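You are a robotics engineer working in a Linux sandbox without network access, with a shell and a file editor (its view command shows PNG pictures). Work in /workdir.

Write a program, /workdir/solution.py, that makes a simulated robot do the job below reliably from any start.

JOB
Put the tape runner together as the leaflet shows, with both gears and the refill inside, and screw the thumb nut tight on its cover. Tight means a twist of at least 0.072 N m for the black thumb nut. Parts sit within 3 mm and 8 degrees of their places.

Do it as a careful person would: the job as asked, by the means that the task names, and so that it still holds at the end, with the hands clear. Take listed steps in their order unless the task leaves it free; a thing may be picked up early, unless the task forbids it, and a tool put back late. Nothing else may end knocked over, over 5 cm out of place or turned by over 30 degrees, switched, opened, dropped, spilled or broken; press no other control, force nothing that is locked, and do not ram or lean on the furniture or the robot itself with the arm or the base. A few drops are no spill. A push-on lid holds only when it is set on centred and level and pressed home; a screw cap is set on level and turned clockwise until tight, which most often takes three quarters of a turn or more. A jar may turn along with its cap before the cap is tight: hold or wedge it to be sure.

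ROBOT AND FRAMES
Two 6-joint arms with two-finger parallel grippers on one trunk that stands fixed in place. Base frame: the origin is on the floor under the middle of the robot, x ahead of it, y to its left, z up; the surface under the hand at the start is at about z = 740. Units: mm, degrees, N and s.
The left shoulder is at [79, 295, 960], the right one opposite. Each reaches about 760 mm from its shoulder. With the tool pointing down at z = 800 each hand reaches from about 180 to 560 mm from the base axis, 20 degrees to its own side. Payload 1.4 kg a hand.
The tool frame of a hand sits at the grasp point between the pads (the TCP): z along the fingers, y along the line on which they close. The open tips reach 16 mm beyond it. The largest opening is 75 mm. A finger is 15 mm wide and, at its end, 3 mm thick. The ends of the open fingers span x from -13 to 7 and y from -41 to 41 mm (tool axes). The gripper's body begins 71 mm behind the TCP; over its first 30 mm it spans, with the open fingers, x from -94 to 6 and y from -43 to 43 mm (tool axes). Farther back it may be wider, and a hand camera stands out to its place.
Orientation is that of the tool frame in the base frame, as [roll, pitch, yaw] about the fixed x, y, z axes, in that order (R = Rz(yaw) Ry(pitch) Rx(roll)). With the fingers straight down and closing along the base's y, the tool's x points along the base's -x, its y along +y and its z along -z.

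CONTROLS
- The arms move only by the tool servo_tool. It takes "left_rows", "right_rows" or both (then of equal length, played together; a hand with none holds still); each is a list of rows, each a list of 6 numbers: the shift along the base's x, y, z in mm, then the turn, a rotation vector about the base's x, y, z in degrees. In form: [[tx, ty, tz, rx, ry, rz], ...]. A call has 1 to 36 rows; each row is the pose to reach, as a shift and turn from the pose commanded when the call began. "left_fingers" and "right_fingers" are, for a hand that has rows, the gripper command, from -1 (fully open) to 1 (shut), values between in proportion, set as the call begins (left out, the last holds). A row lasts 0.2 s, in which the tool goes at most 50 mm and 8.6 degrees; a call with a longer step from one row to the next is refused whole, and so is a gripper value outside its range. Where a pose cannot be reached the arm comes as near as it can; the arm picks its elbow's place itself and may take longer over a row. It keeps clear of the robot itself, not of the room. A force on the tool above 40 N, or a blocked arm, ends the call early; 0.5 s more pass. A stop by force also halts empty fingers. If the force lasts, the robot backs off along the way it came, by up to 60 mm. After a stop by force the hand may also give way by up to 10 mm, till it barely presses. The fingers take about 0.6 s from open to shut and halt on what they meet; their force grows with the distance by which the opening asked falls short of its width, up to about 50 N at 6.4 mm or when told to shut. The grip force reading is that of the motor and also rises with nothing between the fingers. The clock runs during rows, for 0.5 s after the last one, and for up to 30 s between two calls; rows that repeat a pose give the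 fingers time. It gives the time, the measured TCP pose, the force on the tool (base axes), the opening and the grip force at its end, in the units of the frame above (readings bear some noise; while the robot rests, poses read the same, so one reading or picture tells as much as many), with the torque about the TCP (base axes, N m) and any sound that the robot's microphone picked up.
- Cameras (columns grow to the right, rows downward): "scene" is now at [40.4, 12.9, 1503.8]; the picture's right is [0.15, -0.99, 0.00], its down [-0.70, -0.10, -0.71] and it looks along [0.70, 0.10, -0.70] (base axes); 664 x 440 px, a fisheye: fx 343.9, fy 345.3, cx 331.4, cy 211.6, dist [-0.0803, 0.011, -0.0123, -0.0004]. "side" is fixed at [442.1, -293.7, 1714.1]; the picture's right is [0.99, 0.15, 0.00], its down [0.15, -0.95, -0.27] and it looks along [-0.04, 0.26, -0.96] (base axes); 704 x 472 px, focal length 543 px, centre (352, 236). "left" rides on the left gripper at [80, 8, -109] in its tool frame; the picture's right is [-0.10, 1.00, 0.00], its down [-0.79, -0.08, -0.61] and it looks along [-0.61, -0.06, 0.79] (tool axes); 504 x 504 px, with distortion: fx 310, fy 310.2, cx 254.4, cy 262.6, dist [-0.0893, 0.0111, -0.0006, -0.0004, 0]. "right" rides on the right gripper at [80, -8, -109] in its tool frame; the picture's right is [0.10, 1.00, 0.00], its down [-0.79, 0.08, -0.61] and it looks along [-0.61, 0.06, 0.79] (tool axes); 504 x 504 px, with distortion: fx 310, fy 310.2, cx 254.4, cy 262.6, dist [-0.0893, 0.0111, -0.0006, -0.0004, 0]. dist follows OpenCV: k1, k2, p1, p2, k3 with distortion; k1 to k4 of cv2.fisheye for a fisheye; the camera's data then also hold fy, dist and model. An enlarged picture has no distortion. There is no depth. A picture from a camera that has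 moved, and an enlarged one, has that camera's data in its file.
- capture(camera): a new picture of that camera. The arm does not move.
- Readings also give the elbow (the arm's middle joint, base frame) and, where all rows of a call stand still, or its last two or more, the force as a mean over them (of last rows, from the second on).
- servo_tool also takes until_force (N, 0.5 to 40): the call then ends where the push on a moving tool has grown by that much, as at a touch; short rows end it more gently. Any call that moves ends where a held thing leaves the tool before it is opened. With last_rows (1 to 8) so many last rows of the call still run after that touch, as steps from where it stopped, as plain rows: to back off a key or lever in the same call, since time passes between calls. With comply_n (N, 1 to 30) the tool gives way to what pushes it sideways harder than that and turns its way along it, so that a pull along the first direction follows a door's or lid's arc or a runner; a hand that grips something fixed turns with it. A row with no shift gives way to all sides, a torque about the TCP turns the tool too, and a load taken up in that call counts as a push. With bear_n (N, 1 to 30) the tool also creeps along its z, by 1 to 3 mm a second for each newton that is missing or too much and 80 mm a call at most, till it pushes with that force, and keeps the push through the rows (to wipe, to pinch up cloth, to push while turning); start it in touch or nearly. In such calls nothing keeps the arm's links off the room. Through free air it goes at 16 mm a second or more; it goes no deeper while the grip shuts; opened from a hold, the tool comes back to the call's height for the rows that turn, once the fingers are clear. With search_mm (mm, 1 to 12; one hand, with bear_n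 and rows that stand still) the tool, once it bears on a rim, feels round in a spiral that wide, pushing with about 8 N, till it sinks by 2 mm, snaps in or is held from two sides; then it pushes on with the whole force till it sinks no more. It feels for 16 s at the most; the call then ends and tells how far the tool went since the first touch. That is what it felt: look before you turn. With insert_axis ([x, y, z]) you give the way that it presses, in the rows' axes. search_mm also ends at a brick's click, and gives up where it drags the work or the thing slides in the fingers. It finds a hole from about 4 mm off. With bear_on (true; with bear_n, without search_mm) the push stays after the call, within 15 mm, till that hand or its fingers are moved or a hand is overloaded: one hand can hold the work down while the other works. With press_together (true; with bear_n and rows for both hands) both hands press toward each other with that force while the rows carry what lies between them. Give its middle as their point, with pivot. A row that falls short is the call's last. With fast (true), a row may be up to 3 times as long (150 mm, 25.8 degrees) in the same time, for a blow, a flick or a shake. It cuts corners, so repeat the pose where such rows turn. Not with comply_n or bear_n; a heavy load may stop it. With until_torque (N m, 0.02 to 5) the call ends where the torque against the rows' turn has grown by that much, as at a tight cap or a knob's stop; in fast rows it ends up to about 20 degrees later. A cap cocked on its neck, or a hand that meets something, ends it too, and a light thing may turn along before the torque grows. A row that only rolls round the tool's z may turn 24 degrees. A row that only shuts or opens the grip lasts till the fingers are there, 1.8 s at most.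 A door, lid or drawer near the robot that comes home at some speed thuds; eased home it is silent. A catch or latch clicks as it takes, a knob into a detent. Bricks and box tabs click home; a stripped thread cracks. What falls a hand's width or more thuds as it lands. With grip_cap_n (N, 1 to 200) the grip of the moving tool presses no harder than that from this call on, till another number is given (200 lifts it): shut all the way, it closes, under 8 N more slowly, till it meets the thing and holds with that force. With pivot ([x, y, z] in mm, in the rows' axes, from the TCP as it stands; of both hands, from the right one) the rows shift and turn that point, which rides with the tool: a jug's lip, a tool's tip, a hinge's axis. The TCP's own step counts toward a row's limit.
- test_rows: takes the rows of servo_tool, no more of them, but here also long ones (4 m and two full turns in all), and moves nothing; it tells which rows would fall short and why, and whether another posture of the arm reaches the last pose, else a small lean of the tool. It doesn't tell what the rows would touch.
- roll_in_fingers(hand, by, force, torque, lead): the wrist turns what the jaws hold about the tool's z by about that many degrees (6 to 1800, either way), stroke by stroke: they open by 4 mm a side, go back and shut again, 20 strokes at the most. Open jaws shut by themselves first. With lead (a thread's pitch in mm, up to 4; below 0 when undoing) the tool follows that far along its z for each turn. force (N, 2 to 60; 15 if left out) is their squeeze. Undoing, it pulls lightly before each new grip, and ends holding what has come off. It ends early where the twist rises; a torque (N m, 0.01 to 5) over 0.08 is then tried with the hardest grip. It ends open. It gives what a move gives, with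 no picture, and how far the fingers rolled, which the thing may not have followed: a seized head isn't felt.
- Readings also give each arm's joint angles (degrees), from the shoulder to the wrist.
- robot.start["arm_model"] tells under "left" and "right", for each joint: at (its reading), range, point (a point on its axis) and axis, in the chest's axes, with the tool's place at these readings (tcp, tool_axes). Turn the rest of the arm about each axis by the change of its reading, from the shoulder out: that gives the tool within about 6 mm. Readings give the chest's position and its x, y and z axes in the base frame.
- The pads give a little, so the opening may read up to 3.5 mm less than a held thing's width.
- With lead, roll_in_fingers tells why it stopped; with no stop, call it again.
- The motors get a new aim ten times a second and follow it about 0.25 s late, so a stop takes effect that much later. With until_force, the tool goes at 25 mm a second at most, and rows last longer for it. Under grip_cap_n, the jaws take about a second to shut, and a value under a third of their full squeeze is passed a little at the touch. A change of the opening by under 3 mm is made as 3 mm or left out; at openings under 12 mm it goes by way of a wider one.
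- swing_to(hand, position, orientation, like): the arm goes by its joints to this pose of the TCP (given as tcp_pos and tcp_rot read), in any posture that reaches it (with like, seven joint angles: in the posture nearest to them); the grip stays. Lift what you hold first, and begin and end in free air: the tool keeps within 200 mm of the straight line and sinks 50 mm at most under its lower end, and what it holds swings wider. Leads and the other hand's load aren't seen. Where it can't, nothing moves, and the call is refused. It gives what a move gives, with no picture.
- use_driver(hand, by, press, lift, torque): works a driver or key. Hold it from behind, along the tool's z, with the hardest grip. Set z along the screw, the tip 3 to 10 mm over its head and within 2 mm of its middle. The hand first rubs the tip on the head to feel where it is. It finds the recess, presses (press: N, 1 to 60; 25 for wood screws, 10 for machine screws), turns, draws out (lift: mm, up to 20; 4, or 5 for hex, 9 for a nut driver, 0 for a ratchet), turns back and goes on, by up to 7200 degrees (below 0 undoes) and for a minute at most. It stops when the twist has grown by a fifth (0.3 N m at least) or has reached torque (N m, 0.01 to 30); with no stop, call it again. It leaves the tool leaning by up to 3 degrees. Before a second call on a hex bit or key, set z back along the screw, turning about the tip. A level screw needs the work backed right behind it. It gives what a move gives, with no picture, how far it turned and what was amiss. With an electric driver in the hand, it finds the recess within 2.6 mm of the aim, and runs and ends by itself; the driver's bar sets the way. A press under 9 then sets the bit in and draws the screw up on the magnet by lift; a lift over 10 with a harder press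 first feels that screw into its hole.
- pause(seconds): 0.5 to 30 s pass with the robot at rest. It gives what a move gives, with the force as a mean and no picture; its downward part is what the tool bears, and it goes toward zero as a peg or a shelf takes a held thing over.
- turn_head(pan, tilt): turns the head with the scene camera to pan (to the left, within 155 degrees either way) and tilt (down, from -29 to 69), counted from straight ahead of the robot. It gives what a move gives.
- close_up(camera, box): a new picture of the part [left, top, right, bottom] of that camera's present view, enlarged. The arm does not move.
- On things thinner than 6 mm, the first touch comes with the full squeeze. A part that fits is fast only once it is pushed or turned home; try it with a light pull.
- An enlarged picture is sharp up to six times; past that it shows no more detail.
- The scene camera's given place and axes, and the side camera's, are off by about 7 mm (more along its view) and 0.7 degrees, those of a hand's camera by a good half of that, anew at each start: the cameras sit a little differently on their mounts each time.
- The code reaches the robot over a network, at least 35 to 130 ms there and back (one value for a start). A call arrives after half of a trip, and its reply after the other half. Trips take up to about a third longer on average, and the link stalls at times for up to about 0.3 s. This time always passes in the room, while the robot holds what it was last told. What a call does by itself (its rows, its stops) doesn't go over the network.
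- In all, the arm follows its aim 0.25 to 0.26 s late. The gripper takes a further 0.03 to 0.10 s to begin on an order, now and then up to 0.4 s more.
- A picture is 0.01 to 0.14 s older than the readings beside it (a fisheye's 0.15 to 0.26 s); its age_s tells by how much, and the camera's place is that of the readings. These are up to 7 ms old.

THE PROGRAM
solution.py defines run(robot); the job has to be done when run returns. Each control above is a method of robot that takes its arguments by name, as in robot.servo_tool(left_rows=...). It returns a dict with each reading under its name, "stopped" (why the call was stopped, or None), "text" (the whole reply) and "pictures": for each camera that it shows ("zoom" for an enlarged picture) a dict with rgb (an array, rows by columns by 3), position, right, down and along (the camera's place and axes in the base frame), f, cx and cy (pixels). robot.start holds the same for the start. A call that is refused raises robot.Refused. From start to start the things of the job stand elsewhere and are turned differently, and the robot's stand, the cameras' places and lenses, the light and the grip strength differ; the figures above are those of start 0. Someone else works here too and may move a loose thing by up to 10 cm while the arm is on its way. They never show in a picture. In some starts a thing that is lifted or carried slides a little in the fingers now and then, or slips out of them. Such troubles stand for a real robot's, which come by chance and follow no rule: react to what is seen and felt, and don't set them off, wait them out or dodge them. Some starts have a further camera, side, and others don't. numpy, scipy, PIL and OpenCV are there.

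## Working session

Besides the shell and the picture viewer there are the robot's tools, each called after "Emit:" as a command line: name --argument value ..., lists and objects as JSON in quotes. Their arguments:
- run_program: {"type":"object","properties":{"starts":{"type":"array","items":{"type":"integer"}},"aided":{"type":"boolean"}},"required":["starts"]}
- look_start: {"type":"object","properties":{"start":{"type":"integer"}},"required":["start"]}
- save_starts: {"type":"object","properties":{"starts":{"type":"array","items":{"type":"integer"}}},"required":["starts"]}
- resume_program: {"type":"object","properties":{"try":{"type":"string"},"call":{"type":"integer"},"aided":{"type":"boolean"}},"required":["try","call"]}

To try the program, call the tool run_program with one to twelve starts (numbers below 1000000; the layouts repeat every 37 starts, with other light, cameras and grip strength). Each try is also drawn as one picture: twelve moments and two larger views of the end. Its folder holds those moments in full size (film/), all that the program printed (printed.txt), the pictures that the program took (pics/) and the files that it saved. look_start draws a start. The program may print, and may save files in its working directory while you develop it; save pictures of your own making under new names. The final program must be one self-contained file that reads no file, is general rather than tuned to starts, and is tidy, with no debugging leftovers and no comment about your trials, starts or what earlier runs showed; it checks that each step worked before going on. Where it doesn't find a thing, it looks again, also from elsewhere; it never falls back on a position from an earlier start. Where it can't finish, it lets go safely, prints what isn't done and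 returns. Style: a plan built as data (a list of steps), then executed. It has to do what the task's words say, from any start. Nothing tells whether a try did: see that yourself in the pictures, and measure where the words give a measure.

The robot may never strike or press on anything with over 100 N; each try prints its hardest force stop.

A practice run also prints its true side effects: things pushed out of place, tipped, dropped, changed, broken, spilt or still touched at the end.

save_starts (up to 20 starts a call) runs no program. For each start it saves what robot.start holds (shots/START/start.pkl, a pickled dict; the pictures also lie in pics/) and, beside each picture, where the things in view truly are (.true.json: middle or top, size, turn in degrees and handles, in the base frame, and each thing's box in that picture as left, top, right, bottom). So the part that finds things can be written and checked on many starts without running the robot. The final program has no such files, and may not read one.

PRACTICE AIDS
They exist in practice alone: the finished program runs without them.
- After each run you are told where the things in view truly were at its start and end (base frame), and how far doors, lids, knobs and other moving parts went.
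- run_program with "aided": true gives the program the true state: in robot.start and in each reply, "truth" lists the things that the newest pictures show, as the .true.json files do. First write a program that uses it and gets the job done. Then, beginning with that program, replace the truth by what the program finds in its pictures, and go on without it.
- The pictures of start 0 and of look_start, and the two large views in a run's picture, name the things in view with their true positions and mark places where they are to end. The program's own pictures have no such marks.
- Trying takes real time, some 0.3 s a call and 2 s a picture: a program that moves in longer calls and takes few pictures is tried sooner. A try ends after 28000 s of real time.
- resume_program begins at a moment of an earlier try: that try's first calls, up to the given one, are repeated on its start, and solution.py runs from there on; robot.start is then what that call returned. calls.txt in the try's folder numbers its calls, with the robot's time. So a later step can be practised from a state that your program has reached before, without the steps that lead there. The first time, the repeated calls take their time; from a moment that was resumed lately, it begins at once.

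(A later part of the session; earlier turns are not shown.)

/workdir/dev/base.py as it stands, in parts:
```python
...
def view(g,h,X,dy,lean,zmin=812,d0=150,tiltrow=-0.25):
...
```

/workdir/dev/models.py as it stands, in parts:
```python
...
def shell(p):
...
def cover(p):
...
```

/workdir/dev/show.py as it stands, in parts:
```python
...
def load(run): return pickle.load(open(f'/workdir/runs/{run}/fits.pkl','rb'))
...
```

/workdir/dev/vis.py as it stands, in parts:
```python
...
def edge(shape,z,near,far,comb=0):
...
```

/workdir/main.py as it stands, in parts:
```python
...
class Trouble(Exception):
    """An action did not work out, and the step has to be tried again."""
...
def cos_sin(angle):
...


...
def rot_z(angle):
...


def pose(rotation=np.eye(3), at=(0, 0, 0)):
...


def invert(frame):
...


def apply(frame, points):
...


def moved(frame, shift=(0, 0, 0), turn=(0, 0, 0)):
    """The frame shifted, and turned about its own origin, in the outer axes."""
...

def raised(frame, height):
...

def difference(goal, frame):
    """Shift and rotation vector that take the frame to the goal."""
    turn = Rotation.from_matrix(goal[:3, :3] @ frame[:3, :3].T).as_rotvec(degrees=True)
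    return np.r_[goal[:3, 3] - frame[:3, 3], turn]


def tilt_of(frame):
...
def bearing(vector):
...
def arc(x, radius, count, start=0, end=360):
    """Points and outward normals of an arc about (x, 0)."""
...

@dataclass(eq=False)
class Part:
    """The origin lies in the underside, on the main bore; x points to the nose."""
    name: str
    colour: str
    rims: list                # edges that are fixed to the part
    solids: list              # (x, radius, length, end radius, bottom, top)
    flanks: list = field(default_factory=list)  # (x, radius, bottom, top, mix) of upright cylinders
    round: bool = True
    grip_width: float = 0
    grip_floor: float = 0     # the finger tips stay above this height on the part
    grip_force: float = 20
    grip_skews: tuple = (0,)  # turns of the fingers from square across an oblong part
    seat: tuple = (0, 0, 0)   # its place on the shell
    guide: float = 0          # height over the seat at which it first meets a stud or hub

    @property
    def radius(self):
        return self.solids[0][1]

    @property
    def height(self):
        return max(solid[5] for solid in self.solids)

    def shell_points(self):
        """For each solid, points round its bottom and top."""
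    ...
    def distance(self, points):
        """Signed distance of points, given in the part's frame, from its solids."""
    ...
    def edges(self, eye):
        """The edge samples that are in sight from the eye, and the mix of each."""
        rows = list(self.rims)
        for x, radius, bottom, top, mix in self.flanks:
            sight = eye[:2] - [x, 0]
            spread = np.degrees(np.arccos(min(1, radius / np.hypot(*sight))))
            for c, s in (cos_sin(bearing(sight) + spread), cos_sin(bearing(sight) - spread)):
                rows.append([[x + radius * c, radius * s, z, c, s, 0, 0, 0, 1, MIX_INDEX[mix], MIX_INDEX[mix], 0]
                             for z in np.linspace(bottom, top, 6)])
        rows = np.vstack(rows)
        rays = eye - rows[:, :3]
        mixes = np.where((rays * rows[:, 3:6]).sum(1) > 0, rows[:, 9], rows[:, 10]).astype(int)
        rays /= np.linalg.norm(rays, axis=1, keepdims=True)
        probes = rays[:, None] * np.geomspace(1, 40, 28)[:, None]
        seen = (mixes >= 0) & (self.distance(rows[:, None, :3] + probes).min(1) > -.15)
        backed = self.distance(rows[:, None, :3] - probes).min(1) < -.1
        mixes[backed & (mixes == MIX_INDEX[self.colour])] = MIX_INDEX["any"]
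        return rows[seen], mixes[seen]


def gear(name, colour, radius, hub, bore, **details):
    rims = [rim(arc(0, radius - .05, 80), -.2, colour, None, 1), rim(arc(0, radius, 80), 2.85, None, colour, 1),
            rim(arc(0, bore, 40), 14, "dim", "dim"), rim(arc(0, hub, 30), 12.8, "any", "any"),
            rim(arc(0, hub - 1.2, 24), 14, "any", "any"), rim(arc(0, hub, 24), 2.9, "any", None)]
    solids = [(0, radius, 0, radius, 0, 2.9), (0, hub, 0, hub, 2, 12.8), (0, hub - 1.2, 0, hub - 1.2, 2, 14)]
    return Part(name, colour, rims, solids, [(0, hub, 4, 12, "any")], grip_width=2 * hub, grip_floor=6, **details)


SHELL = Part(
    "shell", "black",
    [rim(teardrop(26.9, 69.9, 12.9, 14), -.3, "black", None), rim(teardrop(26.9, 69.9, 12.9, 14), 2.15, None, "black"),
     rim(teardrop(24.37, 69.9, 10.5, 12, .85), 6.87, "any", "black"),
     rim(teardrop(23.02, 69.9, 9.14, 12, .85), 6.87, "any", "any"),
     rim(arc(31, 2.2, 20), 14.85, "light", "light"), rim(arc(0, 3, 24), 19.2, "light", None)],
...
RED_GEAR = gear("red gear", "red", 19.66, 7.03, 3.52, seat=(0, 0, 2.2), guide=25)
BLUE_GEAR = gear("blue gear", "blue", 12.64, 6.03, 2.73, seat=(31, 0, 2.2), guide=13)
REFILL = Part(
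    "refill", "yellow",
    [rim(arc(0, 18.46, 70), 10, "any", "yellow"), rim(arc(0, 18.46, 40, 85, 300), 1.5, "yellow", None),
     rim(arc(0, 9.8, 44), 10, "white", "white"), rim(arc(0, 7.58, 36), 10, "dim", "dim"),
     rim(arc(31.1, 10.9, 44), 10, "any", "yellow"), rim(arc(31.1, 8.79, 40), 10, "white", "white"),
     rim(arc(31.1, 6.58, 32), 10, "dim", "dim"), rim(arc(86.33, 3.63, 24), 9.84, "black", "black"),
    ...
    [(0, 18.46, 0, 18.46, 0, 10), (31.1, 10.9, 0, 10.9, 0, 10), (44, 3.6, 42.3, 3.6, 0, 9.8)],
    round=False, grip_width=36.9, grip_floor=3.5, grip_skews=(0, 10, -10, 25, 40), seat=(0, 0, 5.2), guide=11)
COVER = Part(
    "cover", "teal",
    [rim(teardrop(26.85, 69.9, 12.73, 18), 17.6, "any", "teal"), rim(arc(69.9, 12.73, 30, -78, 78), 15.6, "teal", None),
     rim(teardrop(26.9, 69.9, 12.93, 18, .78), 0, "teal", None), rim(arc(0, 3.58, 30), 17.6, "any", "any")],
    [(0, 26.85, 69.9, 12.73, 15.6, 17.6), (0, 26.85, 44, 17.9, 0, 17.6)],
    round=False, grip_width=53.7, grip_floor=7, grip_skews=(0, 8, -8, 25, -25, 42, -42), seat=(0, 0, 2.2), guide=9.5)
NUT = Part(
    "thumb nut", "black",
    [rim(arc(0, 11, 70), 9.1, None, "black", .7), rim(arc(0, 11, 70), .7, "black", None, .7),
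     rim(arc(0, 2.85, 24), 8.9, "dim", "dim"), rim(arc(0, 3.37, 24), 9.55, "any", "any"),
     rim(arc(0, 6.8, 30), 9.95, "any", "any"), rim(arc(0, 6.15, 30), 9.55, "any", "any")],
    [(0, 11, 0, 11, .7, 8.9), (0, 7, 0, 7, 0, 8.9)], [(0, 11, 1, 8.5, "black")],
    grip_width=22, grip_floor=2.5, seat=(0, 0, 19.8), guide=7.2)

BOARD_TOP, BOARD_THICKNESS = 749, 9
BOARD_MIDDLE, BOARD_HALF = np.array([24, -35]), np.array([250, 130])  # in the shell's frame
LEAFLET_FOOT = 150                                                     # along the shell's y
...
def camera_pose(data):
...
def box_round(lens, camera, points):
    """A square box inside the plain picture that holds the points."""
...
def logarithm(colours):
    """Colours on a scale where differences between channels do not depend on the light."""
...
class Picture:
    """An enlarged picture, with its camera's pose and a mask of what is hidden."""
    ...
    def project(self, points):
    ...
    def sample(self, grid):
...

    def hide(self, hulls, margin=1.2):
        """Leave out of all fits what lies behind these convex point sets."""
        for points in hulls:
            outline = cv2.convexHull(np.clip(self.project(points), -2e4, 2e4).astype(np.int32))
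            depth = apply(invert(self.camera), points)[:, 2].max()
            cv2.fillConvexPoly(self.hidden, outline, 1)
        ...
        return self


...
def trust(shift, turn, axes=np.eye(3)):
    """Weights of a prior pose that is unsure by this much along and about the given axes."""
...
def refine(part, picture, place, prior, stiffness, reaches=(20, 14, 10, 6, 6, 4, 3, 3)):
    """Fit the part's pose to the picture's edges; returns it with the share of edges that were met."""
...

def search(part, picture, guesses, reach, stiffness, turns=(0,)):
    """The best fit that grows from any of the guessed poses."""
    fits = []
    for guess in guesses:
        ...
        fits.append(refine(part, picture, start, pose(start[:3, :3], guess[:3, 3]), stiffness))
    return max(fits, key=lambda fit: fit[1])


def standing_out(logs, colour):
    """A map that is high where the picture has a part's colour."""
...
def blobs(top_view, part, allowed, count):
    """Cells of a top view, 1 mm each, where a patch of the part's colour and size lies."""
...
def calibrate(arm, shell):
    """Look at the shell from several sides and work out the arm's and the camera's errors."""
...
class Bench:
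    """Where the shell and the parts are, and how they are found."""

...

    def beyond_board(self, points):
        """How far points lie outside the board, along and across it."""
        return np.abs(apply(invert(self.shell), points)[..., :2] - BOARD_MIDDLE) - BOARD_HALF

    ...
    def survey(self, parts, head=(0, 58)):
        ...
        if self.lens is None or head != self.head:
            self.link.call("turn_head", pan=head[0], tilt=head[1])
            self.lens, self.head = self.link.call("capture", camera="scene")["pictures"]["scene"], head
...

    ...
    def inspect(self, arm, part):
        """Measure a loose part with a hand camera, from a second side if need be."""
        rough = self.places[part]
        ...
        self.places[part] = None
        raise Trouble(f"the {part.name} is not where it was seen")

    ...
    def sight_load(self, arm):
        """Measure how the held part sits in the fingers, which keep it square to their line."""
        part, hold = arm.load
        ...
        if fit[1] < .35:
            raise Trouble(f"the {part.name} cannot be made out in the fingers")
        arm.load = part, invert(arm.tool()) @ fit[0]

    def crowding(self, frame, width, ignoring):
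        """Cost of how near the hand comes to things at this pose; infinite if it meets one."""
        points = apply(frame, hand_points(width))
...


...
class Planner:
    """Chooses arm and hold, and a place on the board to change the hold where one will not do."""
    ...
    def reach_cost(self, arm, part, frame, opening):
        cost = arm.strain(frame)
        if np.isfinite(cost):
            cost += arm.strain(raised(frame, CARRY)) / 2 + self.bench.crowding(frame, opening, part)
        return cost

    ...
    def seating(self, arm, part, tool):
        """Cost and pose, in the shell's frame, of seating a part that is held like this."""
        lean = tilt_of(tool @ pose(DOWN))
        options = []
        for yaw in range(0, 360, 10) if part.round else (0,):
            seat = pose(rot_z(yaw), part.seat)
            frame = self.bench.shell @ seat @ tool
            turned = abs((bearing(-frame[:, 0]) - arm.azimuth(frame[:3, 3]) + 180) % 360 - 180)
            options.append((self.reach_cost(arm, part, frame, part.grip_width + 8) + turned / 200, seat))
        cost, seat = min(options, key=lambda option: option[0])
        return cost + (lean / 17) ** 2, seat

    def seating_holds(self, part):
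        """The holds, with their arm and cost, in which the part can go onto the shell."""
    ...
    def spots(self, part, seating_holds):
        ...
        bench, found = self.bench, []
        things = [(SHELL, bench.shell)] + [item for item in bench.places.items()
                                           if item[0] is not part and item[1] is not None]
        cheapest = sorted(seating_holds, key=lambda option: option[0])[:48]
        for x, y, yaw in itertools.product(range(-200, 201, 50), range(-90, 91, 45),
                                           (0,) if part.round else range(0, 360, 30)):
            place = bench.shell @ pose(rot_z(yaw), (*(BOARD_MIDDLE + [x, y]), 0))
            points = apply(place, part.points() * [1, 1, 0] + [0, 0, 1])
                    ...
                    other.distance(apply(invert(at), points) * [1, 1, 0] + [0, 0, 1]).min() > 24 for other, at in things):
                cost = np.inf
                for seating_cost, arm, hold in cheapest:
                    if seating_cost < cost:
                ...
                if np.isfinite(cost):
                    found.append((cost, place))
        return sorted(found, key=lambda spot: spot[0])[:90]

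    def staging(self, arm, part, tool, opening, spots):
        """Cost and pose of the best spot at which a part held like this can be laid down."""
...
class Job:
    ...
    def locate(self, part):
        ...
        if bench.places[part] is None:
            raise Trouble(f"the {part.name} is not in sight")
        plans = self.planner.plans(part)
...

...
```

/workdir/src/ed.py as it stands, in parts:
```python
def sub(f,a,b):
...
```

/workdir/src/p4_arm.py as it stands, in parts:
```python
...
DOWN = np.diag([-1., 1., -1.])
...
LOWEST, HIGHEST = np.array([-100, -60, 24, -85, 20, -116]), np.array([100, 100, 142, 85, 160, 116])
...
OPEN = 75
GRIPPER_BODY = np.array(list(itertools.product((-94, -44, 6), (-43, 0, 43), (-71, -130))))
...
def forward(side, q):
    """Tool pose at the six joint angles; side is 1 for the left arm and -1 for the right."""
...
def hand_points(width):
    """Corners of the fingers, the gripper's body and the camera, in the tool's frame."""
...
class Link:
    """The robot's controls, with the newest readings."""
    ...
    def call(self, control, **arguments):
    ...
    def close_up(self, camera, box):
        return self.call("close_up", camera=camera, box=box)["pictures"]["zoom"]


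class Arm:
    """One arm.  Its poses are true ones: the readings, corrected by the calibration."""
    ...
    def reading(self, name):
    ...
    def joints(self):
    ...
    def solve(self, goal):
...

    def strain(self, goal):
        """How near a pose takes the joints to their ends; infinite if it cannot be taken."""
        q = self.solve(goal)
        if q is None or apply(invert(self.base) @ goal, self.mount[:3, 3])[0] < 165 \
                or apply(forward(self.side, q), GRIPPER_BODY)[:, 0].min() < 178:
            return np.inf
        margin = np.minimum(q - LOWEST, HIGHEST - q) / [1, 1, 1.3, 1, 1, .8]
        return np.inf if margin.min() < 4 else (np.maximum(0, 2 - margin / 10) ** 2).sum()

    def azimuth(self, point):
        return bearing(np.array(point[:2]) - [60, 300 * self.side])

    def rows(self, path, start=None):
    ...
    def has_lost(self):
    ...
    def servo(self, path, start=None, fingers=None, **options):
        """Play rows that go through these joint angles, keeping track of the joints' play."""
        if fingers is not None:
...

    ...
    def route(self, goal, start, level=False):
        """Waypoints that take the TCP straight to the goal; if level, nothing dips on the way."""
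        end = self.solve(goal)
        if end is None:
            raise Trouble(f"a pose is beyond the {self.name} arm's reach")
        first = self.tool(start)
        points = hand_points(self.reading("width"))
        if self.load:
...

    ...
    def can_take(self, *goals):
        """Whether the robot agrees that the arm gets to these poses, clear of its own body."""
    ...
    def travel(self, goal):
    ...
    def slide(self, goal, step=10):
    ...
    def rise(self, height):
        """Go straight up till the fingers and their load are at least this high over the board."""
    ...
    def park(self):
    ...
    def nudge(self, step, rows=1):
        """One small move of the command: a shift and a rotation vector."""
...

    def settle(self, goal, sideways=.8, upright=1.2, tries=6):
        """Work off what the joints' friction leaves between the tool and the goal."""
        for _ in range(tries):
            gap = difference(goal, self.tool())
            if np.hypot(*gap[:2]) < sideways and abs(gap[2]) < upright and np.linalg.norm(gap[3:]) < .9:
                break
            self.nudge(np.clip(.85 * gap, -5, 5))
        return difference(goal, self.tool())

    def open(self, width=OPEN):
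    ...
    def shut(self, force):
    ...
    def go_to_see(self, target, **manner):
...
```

View /workdir/v/f.png

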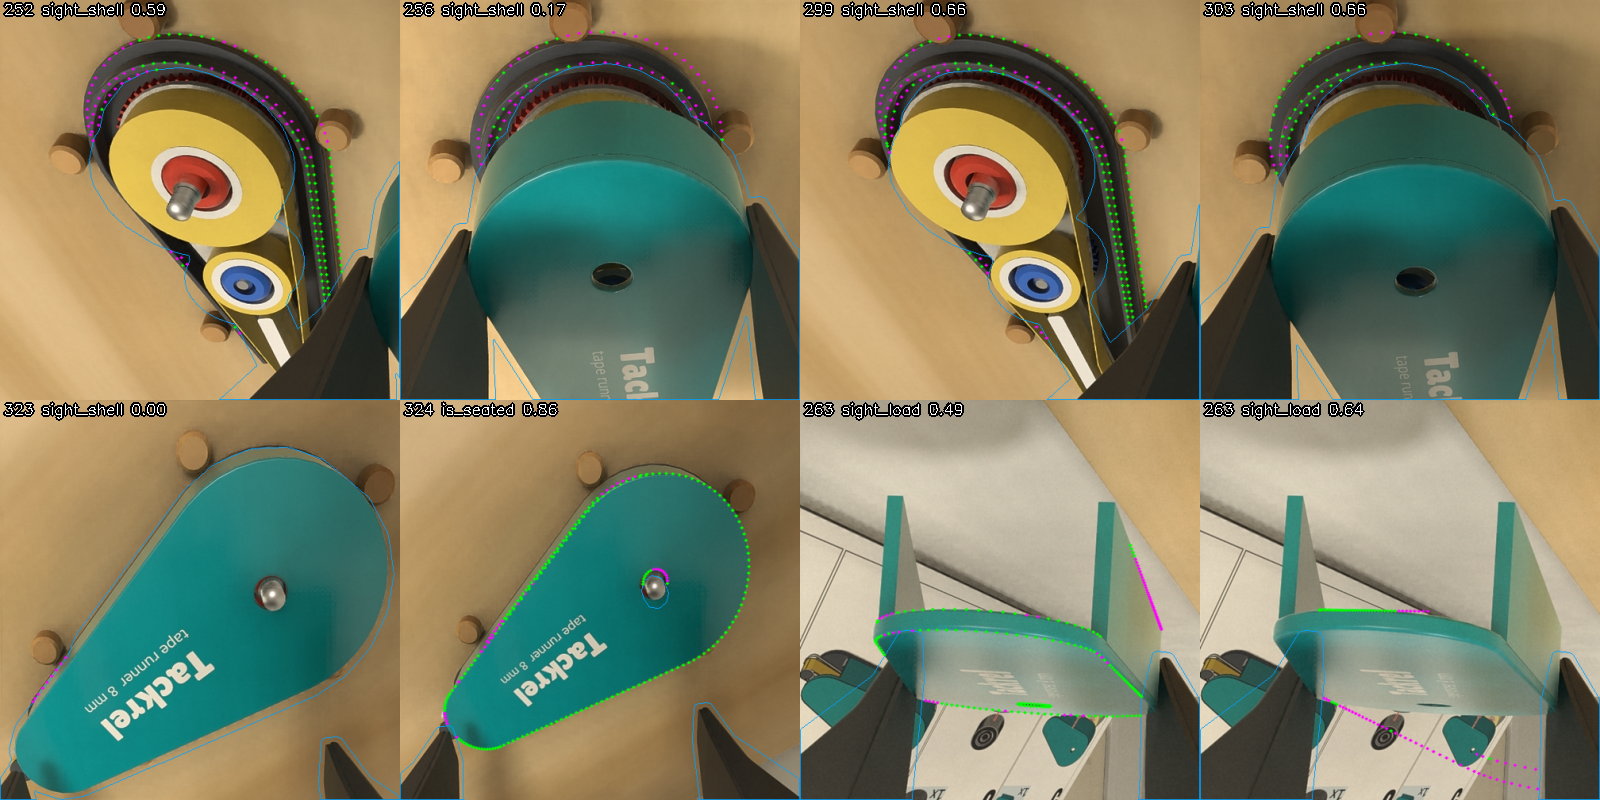

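```bash
cd /workdir/src; cp -r ../src ../dev/src_v019; python3 - <<'E'
from ed import sub
# ---- geometry
sub('p1_geometry.py','''def difference(goal''','''def levelled(frame, height=None):
    """The frame without its tilt, at its own height or the given one."""
    return pose(rot_z(bearing(frame[:, 0])), (*frame[:2, 3], frame[2, 3] if height is None else height))


def difference(goal''')
# ---- parts
sub('p2_parts.py','''    round: bool = True
''','''    round: bool = True
    gloss: float = 0          # sides that face the eye less than this mirror the board
''')
sub('p2_parts.py','''    guide: float = 0          # height over the seat at which it first meets a stud or hub
''','''    guide: float = 0          # height over the seat at which it first meets a stud or hub
    spans: tuple = (0,)       # room that the hand wants there for turning it
''')
sub('p2_parts.py','''        mixes = np.where((rays * rows[:, 3:6]).sum(1) > 0, rows[:, 9], rows[:, 10]).astype(int)
        rays /= np.linalg.norm(rays, axis=1, keepdims=True)
''','''        rays /= np.linalg.norm(rays, axis=1, keepdims=True)
        facing = (rays * rows[:, 3:6]).sum(1)
        mixes = np.where(facing > self.gloss, rows[:, 9], rows[:, 10]).astype(int)
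''')
sub('p2_parts.py','''        backed = self.distance(rows[:, None, :3] - probes).min(1) < -.1
''','''        backed = (self.distance(rows[:, None, :3] - probes).min(1) < -.1) & ((facing < 0) | (facing > self.gloss))
''')
sub('p2_parts.py','grip_floor=6, **details','grip_floor=7, **details')
sub('p2_parts.py','grip_floor=3.5','grip_floor=4.3')
sub('p2_parts.py','''    round=False, grip_width=53.7, grip_floor=7, grip_skews=(0, 8, -8, 25, -25, 42, -42), seat=(0, 0, 2.2), guide=9.5)''','''    round=False, gloss=.35, grip_width=53.7, grip_floor=7, grip_skews=(0, 8, -8, 25, -25, 42, -42),
    seat=(0, 0, 2.2), guide=9.5)''')
sub('p2_parts.py','''    grip_width=22, grip_floor=2.5, seat=(0, 0, 19.8), guide=7.2)
''','''    grip_width=22, grip_floor=2.5, grip_force=24, seat=(0, 0, 25), guide=2, spans=(180, 150, 120, 90, 60))
THREAD = 5.2  # from the nut's seat, where the thread takes it, down to the cover
''')
sub('p2_parts.py',"# in the shell's frame","# from the shell in its cradle")
# ---- vision
sub('p3_vision.py','''def search(part''','''def best_of(fits):
    return max(fits, key=lambda fit: fit[1], default=(None, 0))


def fit_near(part, picture, prior, stiffness):
    """The best fit of a part that is expected within a few millimetres of the prior."""
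    fits = [refine(part, picture, prior, prior, stiffness, (14, 10, 6, 6, 4, 3, 3))]
    for shift in [(0, 0)] + list(arc(0, 1.6, 6)[:, :2]):
        if best_of(fits)[1] < .88:
            fits.append(refine(part, picture, moved(prior, (*shift, 0)), prior, stiffness, (6, 5, 4, 3, 3)))
    return best_of(fits)


def search(part''')
sub('p3_vision.py','''    return max(fits, key=lambda fit: fit[1])


def standing''','''    return best_of(fits)


def standing''')
# ---- arm
sub('p4_arm.py','''        q = self.solve(goal)
        if q is None or apply(invert(self.base) @ goal, self.mount[:3, 3])[0] < 165 \\
                or apply(forward(self.side, q), GRIPPER_BODY)[:, 0].min() < 178:
            return np.inf
        margin = np.minimum(q - LOWEST, HIGHEST - q) / [1, 1, 1.3, 1, 1, .8]
        return np.inf if margin.min() < 4 else (np.maximum(0, 2 - margin / 10) ** 2).sum()
''','''        q = self.solve(goal)
        if q is None:
            return np.inf
        ahead = min(apply(invert(self.base) @ goal, self.mount[:3, 3])[0] - 159,
                    apply(forward(self.side, q), GRIPPER_BODY)[:, 0].min() - 172)
        margin = np.r_[np.minimum(q - LOWEST, HIGHEST - q) / [1, 1, 1.3, 1, 1, .8], ahead]
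        cost = np.maximum(0, 2 - margin / 10) ** 2 + np.maximum(0, 4 - margin / 2.5) ** 2
        return np.inf if margin.min() < 1.5 else cost.sum()
''')
sub('p4_arm.py','"""How near a pose takes the joints to their ends; infinite if it cannot be taken."""','"""How near a pose takes the joints to their ends, or the hand to the chest; infinite if too near."""')
sub('p4_arm.py','''    def strain(self''','''    def reach(self, goal):
        q = self.solve(goal)
        if q is None:
            raise Trouble(f"a pose is beyond the {self.name} arm's reach")
        return q

    def strain(self''')
sub('p4_arm.py','''        end = self.solve(goal)
        if end is None:
            raise Trouble(f"a pose is beyond the {self.name} arm's reach")
        first = self.tool(start)
''','''        end, first = self.reach(goal), self.tool(start)
''')
sub('p4_arm.py','''        """Play rows that go through these joint angles, keeping track of the joints' play."""''','''        """Shift the command as from the start to these joint angles, keeping track of the joints' play."""''')
sub('p4_arm.py','''    def settle(self, goal, sideways=.8, upright=1.2, tries=6):
        """Work off what the joints' friction leaves between the tool and the goal."""
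        for _ in range(tries):
            gap = difference(goal, self.tool())
            if np.hypot(*gap[:2]) < sideways and abs(gap[2]) < upright and np.linalg.norm(gap[3:]) < .9:
                break
''','''    def settle(self, goal, sideways=.8, upright=1.2, tries=6, sink=np.inf):
        """Work off what the joints' friction leaves between the tool and the goal, unless it sinks too far."""
        for _ in range(tries):
            gap = difference(goal, self.tool())
            if gap[2] > sink or np.hypot(*gap[:2]) < sideways and abs(gap[2]) < upright and np.linalg.norm(gap[3:]) < .9:
                break
''')
E
cat > p6_bench.py <<'E'
# ---------------------------------------------------------------------------- the bench

CARRY = 36        # height over the board at which parts are carried, clear of the stud
MAP_CELLS = np.stack(np.meshgrid(np.arange(150, 820), np.arange(-520, 540), BOARD_TOP + 6, indexing="ij"), -1)[:, :, 0]
HEAD_ANGLES = ((0, 58), (20, 48), (-20, 48), (0, 67))


class Bench:
    """Where the shell and the parts are, and how they are found."""

    def __init__(self, link, arms):
        self.link, self.arms = link, arms
        self.board = self.shell = None  # the shell as it first lay in its cradle, and as it was last seen
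        self.places = dict.fromkeys((RED_GEAR, BLUE_GEAR, REFILL, COVER, NUT))
        self.fitted = []

    def use(self, arm):
        for other in self.arms:
            if other is not arm:
                other.park()
        return arm

    def seat_of(self, part):
        return self.shell @ pose(at=part.seat)

    def things(self, but=None):
        """The shell and all parts whose places are known."""
        things = [(part, self.seat_of(part)) for part in [SHELL] + self.fitted] + list(self.places.items())
        return [(part, place) for part, place in things if part is not but and place is not None]

    def beyond_board(self, points):
        """How far points lie outside the board, along and across it."""
        return np.abs(apply(invert(self.board), points)[..., :2] - BOARD_MIDDLE) - BOARD_HALF

    def crowding(self, frame, width, ignoring):
        """Cost of how near the hand comes to things at this pose; infinite if it meets one."""
        points = apply(frame, hand_points(width))
        if (points[:, 2] < BOARD_TOP + 1 - BOARD_THICKNESS * (self.beyond_board(points).max(1) > 2)).any():
            return np.inf
        low = points[points[:, 2] < BOARD_TOP + CARRY]
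        for part, place in self.things(ignoring):
            near = low[np.linalg.norm(low - place[:3, 3], axis=1) < 110]
            if len(near) and part.distance(apply(invert(place), near)).min() < 2 * (part in self.places):
                return np.inf
        local = apply(invert(self.board), points)
        return max(0, (local[:, 1] - .45 * (local[:, 2] + BOARD_THICKNESS)).max() - LEAFLET_FOOT + 15) / 6

    def where_to_seek(self, part):
        """The cells of the map in which a part may lie."""
        x, y = MAP_CELLS[..., 0], MAP_CELLS[..., 1]
        if part is SHELL:
            return (x > 185) & (x < 680) & (abs(y) < 330)
        local = apply(invert(self.board), MAP_CELLS)
        cells = (x > 185) & (self.beyond_board(MAP_CELLS).max(-1) < 170) & (local[..., 1] < LEAFLET_FOOT + 20)
        if part is NUT and COVER not in self.fitted:
            cells &= SHELL.distance(local * [1, 1, 0] + [0, 0, 1]) > 3
        return cells

    def identify(self, part, top_view, in_view, close_up):
        """Of the patches in a top view that could be the part, the one whose close-up fits it best."""
        fits = []
        for cell in blobs(top_view, part, in_view & self.where_to_seek(part), 3):
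            guess = pose(at=(*MAP_CELLS[cell][:2], BOARD_TOP))
            reach = part.span() - part.radius + 20
            picture = close_up(apply(guess, [[-reach, 0, 0], [reach, 0, 0], [0, -reach, 0], [0, reach, 0]]))
            tilt = .3 if part is SHELL else 8
            fits.append(search(part, picture, [guess], .8 * part.radius, trust((50, 50, .3), (tilt, tilt, 50)),
                               (0,) if part.round else range(0, 360, 8)))
            if fits[-1][1] > .72:
                break
        place, quality = best_of(fits)
        return place if quality > .25 else None

    def survey(self, head):
        """Take the arms out of the head camera's view and find the shell and the loose parts with it."""
        for arm in self.arms:
            arm.park()
        self.link.call("turn_head", pan=head[0], tilt=head[1])
        lens = self.link.call("capture", camera="scene")["pictures"]["scene"]

        def close_up(points):
            data = self.link.close_up("scene", box_round(lens, camera_pose(lens), points))
            return Picture(data, camera_pose(data))

        halves = [close_up(half[::60, ::48].reshape(-1, 3)).map(half) for half in np.array_split(MAP_CELLS, 2, axis=1)]
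        top_view, in_view = (np.hstack(pair) for pair in zip(*halves))
        if self.board is None:
            place = self.identify(SHELL, top_view, in_view, close_up)
            if place is None:
                return
            self.board = self.shell = levelled(place, BOARD_TOP)
        for part in self.places:
            self.places[part] = self.identify(part, top_view, in_view, close_up)

    def scan(self, part):
        """Seek a part with the hand cameras, from above each stretch of the board."""
        for along, across in itertools.product((0, -170, 170), (-60, 60)):
            target = apply(self.board, (*(BOARD_MIDDLE + [along, across]), 0))
            arm = self.use(max(self.arms, key=lambda arm: arm.side * target[1]))
            if arm.go_to_see(target, clearance=130):
                self.places[part] = self.identify(part, *arm.picture(target[None], 400).map(MAP_CELLS), arm.picture)
                if self.places[part] is not None:
                    return

    def seek(self, part):
        """Find a part whose place is not known, looking from ever other places."""
        for head in HEAD_ANGLES:
            if self.shell is None or part is not SHELL and self.places[part] is None:
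                self.survey(head)
        if self.shell is not None and part is not SHELL and self.places[part] is None:
            self.scan(part)
        if self.shell is None or part is not SHELL and self.places[part] is None:
            raise Trouble(f"the {part.name} is not in sight")

    def resting_poses(self, part, place):
        """Ways in which a part seen about here may lie: flat, on the shell, or tipped over the board's edge."""
        level = levelled(place, BOARD_TOP)
        points = apply(level, part.points())
        beyond = self.beyond_board(points)
        guesses = [level] if beyond.max(1).min() < 12 else []
        if beyond.max(1).min() > -12:
            guesses.append(raised(level, -BOARD_THICKNESS))
        if SHELL.distance(apply(invert(self.shell), points)).min() < 5:
            guesses += [raised(level, height) for height in (7, 14, 20)]
        outward = np.sign(apply(invert(self.board), level[:3, 3])[:2] - BOARD_MIDDLE)
        middle = pose(at=part.middle())
        for axis in (0, 1):
            if beyond[:, axis].min() < 12 and beyond[:, axis].max() > -12:
                hinge = np.cross([0, 0, 1], self.board[:3, axis] * outward[axis])
                guesses += [moved(level @ middle, (0, 0, -2), hinge * tilt) @ invert(middle)
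                            for tilt in ((22, 42) if part.round else (10, 20))]
        return guesses

    def note(self, part, place):
        self.places[part] = place if tilt_of(place) > 2.5 else levelled(place)
        return self.places[part]

    def inspect(self, arm, part):
        """Measure a loose part with a hand camera, from a second side if need be."""
        rough = self.places[part]
        for spin in (0, 45, -45):
            if self.use(arm).go_to_see(apply(rough, part.middle()), spin=spin):
                picture = arm.picture(apply(rough, part.points()), 18)
                place, quality = search(part, picture, [rough] + self.resting_poses(part, rough), 20,
                                        trust((30, 30, 5), (6, 6, 20)), (0,) if part.round else (-10, -5, 0, 5, 10))
                if quality > .5:
                    return self.note(part, place)
                if quality < .2:
                    break
        self.places[part] = None
        raise Trouble(f"the {part.name} is not where it was seen")

    def sight_shell(self, arm, doubt=3, also=()):
        """Measure where the shell has got to in its cradle, past the parts on it, or by its cover."""
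        mark = COVER if COVER in self.fitted else SHELL
        prior = levelled(self.shell, BOARD_TOP) @ pose(at=mark.seat)
        picture = arm.picture(apply(prior, mark.points()), 6)
        covering = [(part, self.seat_of(part)) for part in self.fitted + list(also) if mark is SHELL or part is NUT]
        if arm.load:
            covering.append((arm.load[0], arm.tool() @ arm.load[1]))
        for part, place in covering:
            picture.hide([apply(place, points) for points in part.shell_points()], 2)
        place, quality = fit_near(mark, picture, prior, trust((doubt, doubt, .5), (.3, .3, doubt / 2)))
        if quality > .45:
            self.shell = place @ invert(pose(at=mark.seat))

    def sight_nut(self, arm):
        """How high over the cover the nut stands on the stud; infinite if it is not seen there."""
        self.sight_shell(arm, 2, [NUT])
        seat = self.seat_of(NUT)
        picture = arm.picture(apply(seat, NUT.points()), 12)
        guesses = [raised(seat, height - THREAD) for height in (0, 2.5, 5, 7.5, 10, 13)]
        place, quality = best_of(refine(NUT, picture, guess, guess, trust((.3, .3, 3), (.5, .5, 5))) for guess in guesses)
        return place[2, 3] - seat[2, 3] + THREAD if quality > .3 else np.inf

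    def sight_load(self, arm):
        """Measure how the held part sits in the fingers, which keep it square to their line."""
        part, hold = arm.load
        expected, line = arm.tool() @ hold, arm.tool()[:3, 1]
        axes = np.column_stack([np.cross(line, expected[:3, 2]), line, expected[:3, 2]])
        picture = arm.picture(apply(expected, part.points()), 8)
        fit = fit_near(part, picture, expected, trust((2, .8, 1.2), (.5, 2.5, 5), axes))
        if fit[1] < .65:
            pinch = pose(at=apply(arm.tool(), [1, 0, 12]))
            guesses = [moved(pinch, turn=line * swing) @ invert(pinch) @ expected for swing in (0, 10, -10, 22, -22)]
            slid = search(part, picture, guesses, 8, trust((5, 1.5, 4), (.8, 8, 20), axes),
                          (0,) if part.round else range(-35, 36, 5))
            fit = slid if slid[1] > fit[1] + .2 else fit
        if fit[1] < .3:
            raise Trouble(f"the {part.name} cannot be made out in the fingers")
        arm.load = part, invert(arm.tool()) @ fit[0]

    def is_seated(self, arm, part, spin):
        """Look whether the part is in its seat; if it is not, note where it lies."""
        self.use(arm).open()
        if not arm.go_to_see(apply(self.seat_of(part), part.middle()), spin=spin, lean=20 * (part is NUT),
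                             clearance=CARRY + 6):
            raise Trouble(f"the {self.name} arm gets no view of the shell")
        released, self.places[part] = self.places.get(part), None
        if part is NUT:
            return self.sight_nut(arm) < THREAD + 4
        self.sight_shell(arm, also=[part])
        seat = self.seat_of(part)
        picture = arm.picture(apply(seat, part.points()), 12)
        picture.hide([apply(self.shell, [(*point[:2], z) for point in arc(0, 3, 8)
                                         for z in (part.seat[2] + part.height, SHELL.height)])], .5)
        guesses = [seat, raised(seat, 4)] + [released] * (released is not None)
        home, astray = fit_near(part, picture, seat, trust((2, 2, 1), (1, 1, 3))), \
            search(part, picture, guesses, 5, trust((2, 2, 3), 4))
        place, quality = home if home[1] > astray[1] - .05 else astray
        if quality < .35:
            return False
        self.note(part, place)
        gap = difference(place, seat)
        return np.hypot(*gap[:2]) < 4.5 and abs(gap[2]) < 2 and tilt_of(invert(seat) @ place) < 3 \
            and (part.round or abs(gap[5]) < 7)


E
sed -i 's/the {self.name} arm gets no view/the {arm.name} arm gets no view/' p6_bench.py
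python3 - <<'E'
from ed import sub
sub('p3_vision.py','''    def hide(self''','''    def map(self, cells):
        """The logarithms of the colours at these points, and which of them are in view."""
        pixels = self.project(cells)
        at = np.clip(pixels, 0, self.size - 1).astype(int)
        return logarithm(self.sample(pixels)), (np.abs(pixels - at).max(-1) < 1) & (self.hidden[at[..., 1], at[..., 0]] == 0)

    def hide(self''')
sub('p7_planning.py','''            cost += arm.strain(raised(frame, CARRY)) / 2 + self.bench.crowding(frame, opening, part)
''','''            high = raised(frame, max(0, BOARD_TOP + CARRY + 26 - frame[2, 3]))
            cost += arm.strain(high) / 2 + self.bench.crowding(frame, opening, part)
''')
sub('p7_planning.py','''        """Cost and pose, in the shell's frame, of seating a part that is held like this."""
        lean = tilt_of(tool @ pose(DOWN))
        options = []
        for yaw in range(0, 360, 10) if part.round else (0,):
            seat = pose(rot_z(yaw), part.seat)
            frame = self.bench.shell @ seat @ tool
            turned = abs((bearing(-frame[:, 0]) - arm.azimuth(frame[:3, 3]) + 180) % 360 - 180)
            options.append((self.reach_cost(arm, part, frame, part.grip_width + 8) + turned / 200, seat))
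        cost, seat = min(options, key=lambda option: option[0])
        return cost + (lean / 17) ** 2, seat
''','''        """For a part held like this: the cost of seating it, its pose on the shell, and the room to turn it."""
        seats, costs = [pose(rot_z(-yaw), part.seat) for yaw in range(0, 360 if part.round else 1, 10)], []
        for seat in seats:
            frame = self.bench.shell @ seat @ tool
            turned = abs((bearing(-frame[:, 0]) - arm.azimuth(frame[:3, 3]) + 180) % 360 - 180)
            costs.append(self.reach_cost(arm, part, frame, part.grip_width + 8) + turned / 200)
        cost, first, span = min((max((2 * costs)[first:first + span // 10 + 1]) + (part.spans[0] - span) / 40, first, span)
                                for first in range(len(seats)) for span in part.spans)
        return cost + (tilt_of(tool @ pose(DOWN)) / 17) ** 2, seats[first], span
''')
sub('p7_planning.py','''        things = [(SHELL, bench.shell)] + [item for item in bench.places.items()
                                           if item[0] is not part and item[1] is not None]
''','''        things = bench.things(part)
''')
sub('p7_planning.py','place = bench.shell @ pose(rot_z(yaw), (*(BOARD','place = bench.board @ pose(rot_z(yaw), (*(BOARD')
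sub('p7_planning.py','''                cost = np.inf
''','''                cost = DEAD_END
''')
sub('p7_planning.py','''                if np.isfinite(cost):
                    found.append((cost, place))
        return sorted(found, key=lambda spot: spot[0])[:90]''','''                found.append((cost, place))
        return sorted(found, key=lambda spot: spot[0])''')
sub('p7_planning.py','''@dataclass
class Hold''','''DEAD_END = 40  # cost of a spot from which no one hold takes the part to the shell


@dataclass
class Hold''')
E
cat > p8_job.py <<'E'
# ----------------------------------------------------------------------------- screwing

TIGHT = .15  # N m beyond the wrist's own friction: twice what the nut needs, and less than the grip passes on


class Screwing:
    """Turns a hand about the stud, in strokes that begin at one pose."""

    def __init__(self, bench, arm, aim, span):
        self.bench, self.arm, self.aim = bench, arm, aim
        self.span, self.turned = span - 10, 0

    def turn(self, angle):
        """Turn clockwise, drawing the hand half way back to where it should be."""
        arm, stud = self.arm, pose(at=self.bench.shell[:3, 3])
        frames = [stud @ pose(rot_z(-part)) @ invert(stud) @ self.aim
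                  for part in np.linspace(0, angle, int(abs(angle) / 7.2) + 2)]
        path = [arm.reach(frame) for frame in frames]
        stopped = arm.servo(path[1:], (arm.joints() + path[0]) / 2)["stopped"]
        self.aim, self.turned = frames[-1], self.turned + angle
        if stopped or np.linalg.norm(difference(self.aim, arm.tool())[:3]) > 10:
            raise Trouble(f"the hand was hindered in turning the nut: {stopped or 'it left its path'}")

    def twist(self, readings=1):
        """The torque against a clockwise turn, as a mean."""
        values = [self.arm.reading("moment")[2]]
        while len(values) < readings:
            self.arm.link.call("pause", seconds=.5)
            values.append(self.arm.reading("moment")[2])
        return np.mean(values)

    def stroke(self):
        """Go through one stroke, yielding the twist after each step of it."""
        steps = int(np.ceil(self.span / 30))
        for _ in range(steps):
            if self.turned + self.span / steps > self.span + 1:
                break
            self.turn(self.span / steps)
            yield self.twist()

    def rewind(self):
        """Let go of the nut and turn back, a little above it."""
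        self.aim = raised(self.aim, 4)
        self.arm.servo([self.arm.reach(self.aim)] * 2, fingers=NUT.grip_width + 18)
        self.turn(-self.turned)

    def runs_tight(self, grip, friction):
        """Grip the nut at this pose and turn it through a stroke; true once the twist has risen to stay."""
        self.aim = grip
        if np.linalg.norm(self.arm.settle(grip, 1.2, 1.5, 8)[:3]) > 4.5 or not 16 < self.arm.shut(NUT.grip_force) < 25:
            raise Trouble("the fingers missed the thumb nut")
        for twist in self.stroke():
            if self.arm.reading("width") < 16:
                raise Trouble("the fingers slid off the thumb nut")
            if twist - friction > .7 * TIGHT:
                self.turn(7)
                if self.twist(4) - friction > TIGHT:
                    return True
        return False


# ------------------------------------------------------------------------------ the job

class Job:
    def __init__(self, robot):
        self.link = Link(robot)
        self.arms = [Arm(self.link, name) for name in ("left", "right")]
        self.bench = Bench(self.link, self.arms)
        self.planner = Planner(self.bench)
        self.offered = {}  # for each part that has been lowered onto the shell, the arm that did it
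        self.spins = itertools.cycle((0, 40, -40))

    def prepare(self, shell):
        self.bench.board = self.bench.shell = None
        self.bench.seek(shell)
        for arm in self.arms:
            calibrate(self.bench.use(arm), self.bench.shell)

    def locate(self, part):
        bench = self.bench
        bench.seek(part)
        plans = self.planner.plans(part)
        nearest = max(self.arms, key=lambda arm: arm.side * bench.places[part][1, 3])
        bench.inspect(plans[0][0] if plans else nearest, part)

    def pick(self, part):
        """Take the part up; returns the arm and whether the hold suits the shell."""
        bench, place = self.bench, self.bench.places[part]
        for arm, hold, direct in self.planner.plans(part)[:10]:
            above = place @ pose(at=(0, 0, part.height - part.grip_floor + 20)) @ hold.tool
            high = raised(above, max(0, BOARD_TOP + CARRY + 16 - above[2, 3]))
            if arm.solve(above) is not None and arm.solve(high) is not None \
                    and bench.use(arm).can_take(high, above, place @ hold.tool):
                break
        else:
            raise Trouble(f"no hand can take the {part.name} where it lies")
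        arm.travel(high)
        arm.open(hold.opening)
        arm.slide(above)
        picture = arm.picture(apply(place, part.points()), 8)
        place, quality = search(part, picture, [place], 8, trust((5, 5, 1.5), (1.5, 1.5, 5)))
        if quality < .4:
            bench.places[part] = None
            raise Trouble(f"the {part.name} has been moved")
        place = bench.note(part, place)
        goal = place @ hold.tool
        arm.slide(moved(goal, place[:3, 2] * (part.height - part.grip_floor + 4)))
        arm.settle(moved(goal, place[:3, 2] * (part.height - part.grip_floor + 4)), 1.2, 3, 3)
        arm.slide(raised(goal, 1), 5)
        if np.linalg.norm(arm.settle(goal, 1, 1)[:3]) > 3.5:
            raise Trouble(f"the fingers did not get round the {part.name}")
        if not -5 < arm.shut(part.grip_force) - part.grip_width < 3 + abs(hold.skew) / 3:
            raise Trouble(f"the fingers missed the {part.name}")
        in_hand = invert(arm.tool()) @ place
        in_hand[1, 3] = 0
        arm.load = part, in_hand
        arm.rise(CARRY)
        bench.sight_load(arm)
        return arm, direct and np.isfinite(self.planner.seating(arm, part, invert(arm.load[1]))[0])

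    def let_go(self, arm):
        part = arm.load[0]
        self.bench.places[part] = arm.tool() @ arm.load[1]
        arm.open(arm.reading("width") + 10)
        arm.slide(raised(arm.tool(), part.height + 6))
        arm.rise(CARRY)

    def lay_down(self, arm):
        """Lay the held part on the board, flat if that can be done, else as it hangs."""
        part, now = arm.load[0], arm.tool() @ arm.load[1]
        spots = self.planner.spots(part, self.planner.seating_holds(part))
        lowest = np.vstack([apply(now, part.points()), apply(arm.tool(), hand_points(part.grip_width + 10))])[:, 2].min()
        for foot in (now, levelled(now, lowest - 2)):
            tool = invert(foot) @ arm.tool()
            place = self.planner.staging(arm, part, tool, part.grip_width + 10, spots)[1]
            if place is not None:
                arm.travel(raised(place @ tool, CARRY + 3))
                arm.slide(raised(place @ tool, 3))
                arm.settle(place @ tool, 3, 1, 4)
                return self.let_go(arm)
        raise Trouble(f"there is no room to lay the {part.name} down")

    def fetch(self, part):
        """Get the part into a hand, in a hold in which it can go onto the shell."""
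        for _ in range(4):
            for arm in self.arms:
                if arm.load:
                    self.lay_down(arm)
            self.locate(part)
            arm, direct = self.pick(part)
            if direct:
                return arm
        raise Trouble(f"no hold on the {part.name} suits the shell")

    def line_up(self, arm):
        """Bring the held part just over its seat; returns the tool's goal and the room to turn there."""
        bench, part = self.bench, arm.load[0]
        cost, seat, span = self.planner.seating(arm, part, invert(arm.load[1]))
        if np.isinf(cost):
            raise Trouble(f"the hold on the {part.name} does not suit the shell")
        over = raised(bench.shell @ seat @ invert(arm.load[1]), CARRY + 3 - part.seat[2])
        aside = min((moved(over, over[:3, 1] * [side, side, 0]) for side in (75, -75)),
                    key=lambda frame: arm.strain(frame) + bench.crowding(frame, OPEN, part))
        arm.travel(aside if np.isfinite(arm.strain(aside)) else over)
        bench.sight_shell(arm)
        arm.travel(over)
        arm.slide(raised(bench.shell @ seat @ invert(arm.load[1]), part.guide + 7))
        bench.sight_load(arm)
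        bench.sight_shell(arm, 1)
        return bench.shell @ seat @ invert(arm.load[1]), span

    def lower(self, arm, goal, guide):
        """Lower the held part to the goal, feeling round wherever it catches; true if it got there."""
        arm.settle(raised(goal, guide + 4), .6, 2.5, 8, sink=5)
        lead, felt, offset = 0, 0, np.zeros(6)
        for _ in range(70):
            gap, before = difference(goal, arm.tool()), arm.tool()[2, 3]
            step = np.zeros(6)
            if lead < 9:
                step = .5 * gap * (1 if -gap[2] > guide - 2 else .3)
                step[2] = -min(3, 11 - lead)
            elif -gap[2] < 1.5 or -gap[2] < 3 and felt >= 4:
                break
            elif felt == 30:
                return False
            else:
                felt += 1
                swing = min(1, .5 + felt / 16) * np.r_[4 * np.array(cos_sin(felt * 160)), 0, 0, 0, 2 * np.sin(felt * 2)]
                step, offset = swing - offset + gap * [.25, .25, 0, .25, .25, .25], swing
            arm.nudge(step, 1 if step[2] else 3)
            lead = max(0, lead + arm.tool()[2, 3] - before - step[2])
        arm.nudge(np.r_[0, 0, .6 * lead, 0, 0, 0] - offset)
        return -gap[2] < 3

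    def thread_takes(self, arm, goal, span):
        """Give the held nut a first turn and see whether it is on the thread; in doubt a light pull tells."""
        screwing = Screwing(self.bench, arm, levelled(goal @ arm.load[1], (arm.tool() @ arm.load[1])[2, 3] - 1)
                            @ invert(arm.load[1]), min(span, 130))
        list(screwing.stroke())
        if self.bench.sight_nut(arm) < THREAD + .8:
            return True
        low = arm.tool()
        arm.settle(raised(low, 4), 3, 1.2)
        if self.bench.sight_nut(arm) > THREAD + 3:
            return False
        arm.settle(low)
        return True

    def insert(self, part):
        bench = self.bench
        arm = self.offered.get(part)
        if not arm or any(arm.load for arm in self.arms) or not bench.is_seated(arm, part, next(self.spins)):
            arm = self.offered[part] = self.fetch(part)
            for _ in range(3):
                goal, span = self.line_up(arm)
                is_down = self.lower(arm, goal, part.guide)
                if self.thread_takes(arm, goal, span) if part is NUT else is_down:
                    break
                arm.rise(CARRY)
            else:
                raise Trouble(f"the {part.name} would not go on")
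            self.let_go(arm)
            if not bench.is_seated(arm, part, 0):
                raise Trouble(f"the {part.name} is not in its place")
        bench.fitted.append(part)
        del bench.places[part]

    def tighten(self, nut):
        bench = self.bench
        if nut not in bench.fitted:
            self.insert(nut)
        options = self.planner.seating_holds(nut)
        if not options:
            raise Trouble(f"no hand can turn the {nut.name}")
        _, arm, hold = min(options, key=lambda option: option[0])
        _, seat, span = self.planner.seating(arm, nut, hold.tool)
        screwing = Screwing(bench, arm, raised(bench.shell @ seat @ hold.tool, 14), span)
        bench.use(arm).travel(screwing.aim)
        friction = np.median(list(screwing.stroke()))
        is_tight = False
        for _ in range(4500 // span):
            screwing.rewind()
            height = bench.sight_nut(arm)
            if height > THREAD + 4:
                bench.fitted.remove(nut)
                bench.places[nut] = None
                raise Trouble(f"the {nut.name} is not on the stud")
            if is_tight and height < 1.8:
                return
            grip = raised(bench.shell @ seat @ hold.tool, max(height - 2, -.5) - THREAD)
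            is_tight = screwing.runs_tight(grip, friction)
        raise Trouble(f"the {nut.name} does not get tight on the cover")

    def clear(self, _):
        for arm in self.arms:
            if arm.load:
                self.lay_down(arm)
            arm.park()

    def recover(self):
        """After trouble: give up a part that has left the fingers or may be on the thread; get the hands up."""
        for arm in self.arms:
            if arm.load:
                part, gap = arm.load[0], difference(arm.tool() @ arm.load[1], self.bench.seat_of(NUT))
                if arm.has_lost() or part is NUT and np.hypot(*gap[:2]) < 6 and gap[2] < 5:
                    self.bench.places[part] = arm.load = None
            if not arm.parked:
                if not arm.load:
                    arm.open(arm.reading("width") + 10)
                arm.rise(CARRY + 4)
                if not arm.load:
                    arm.open()


E
cat > p9_run.py <<'E'
PLAN = [
    ("find the shell and calibrate the arms", Job.prepare, SHELL),
    ("put the red gear on the tall stud", Job.insert, RED_GEAR),
    ("put the blue gear on the short post", Job.insert, BLUE_GEAR),
    ("put the refill over both hubs", Job.insert, REFILL),
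    ("put the cover on", Job.insert, COVER),
    ("start the thumb nut on the stud", Job.insert, NUT),
    ("screw the thumb nut tight", Job.tighten, NUT),
]
STAND_DOWN = ("let go and take the hands clear", Job.clear, None)
ATTEMPTS = 6


def carry_out(job, title, action, part):
    """Try a step until its own checks pass; false if they never do."""
    for _ in range(ATTEMPTS):
        try:
            action(job, part)
            return True
        except Trouble as trouble:
            print(f"Trying to {title}: {trouble}.")
        try:
            job.recover()
        except Trouble as trouble:
            print(f"Getting the hands up: {trouble}.")
    return False


def run(robot):
    job = Job(robot)
    undone = list(itertools.dropwhile(lambda step: carry_out(job, *step), PLAN))
    if not carry_out(job, *STAND_DOWN):
        undone.append(STAND_DOWN)
    if undone:
        print("Not done: " + "; ".join(title for title, _, _ in undone) + ".")
    else:
        print("The tape runner is together and its thumb nut is tight.")
E
sh build.sh; cd ..; python3 -c "import main"; python3 -m pyflakes main.py 2>&1 | head; wc -l main.py
```

```text
python3.13: No module named pyflakes
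1450 main.py
```

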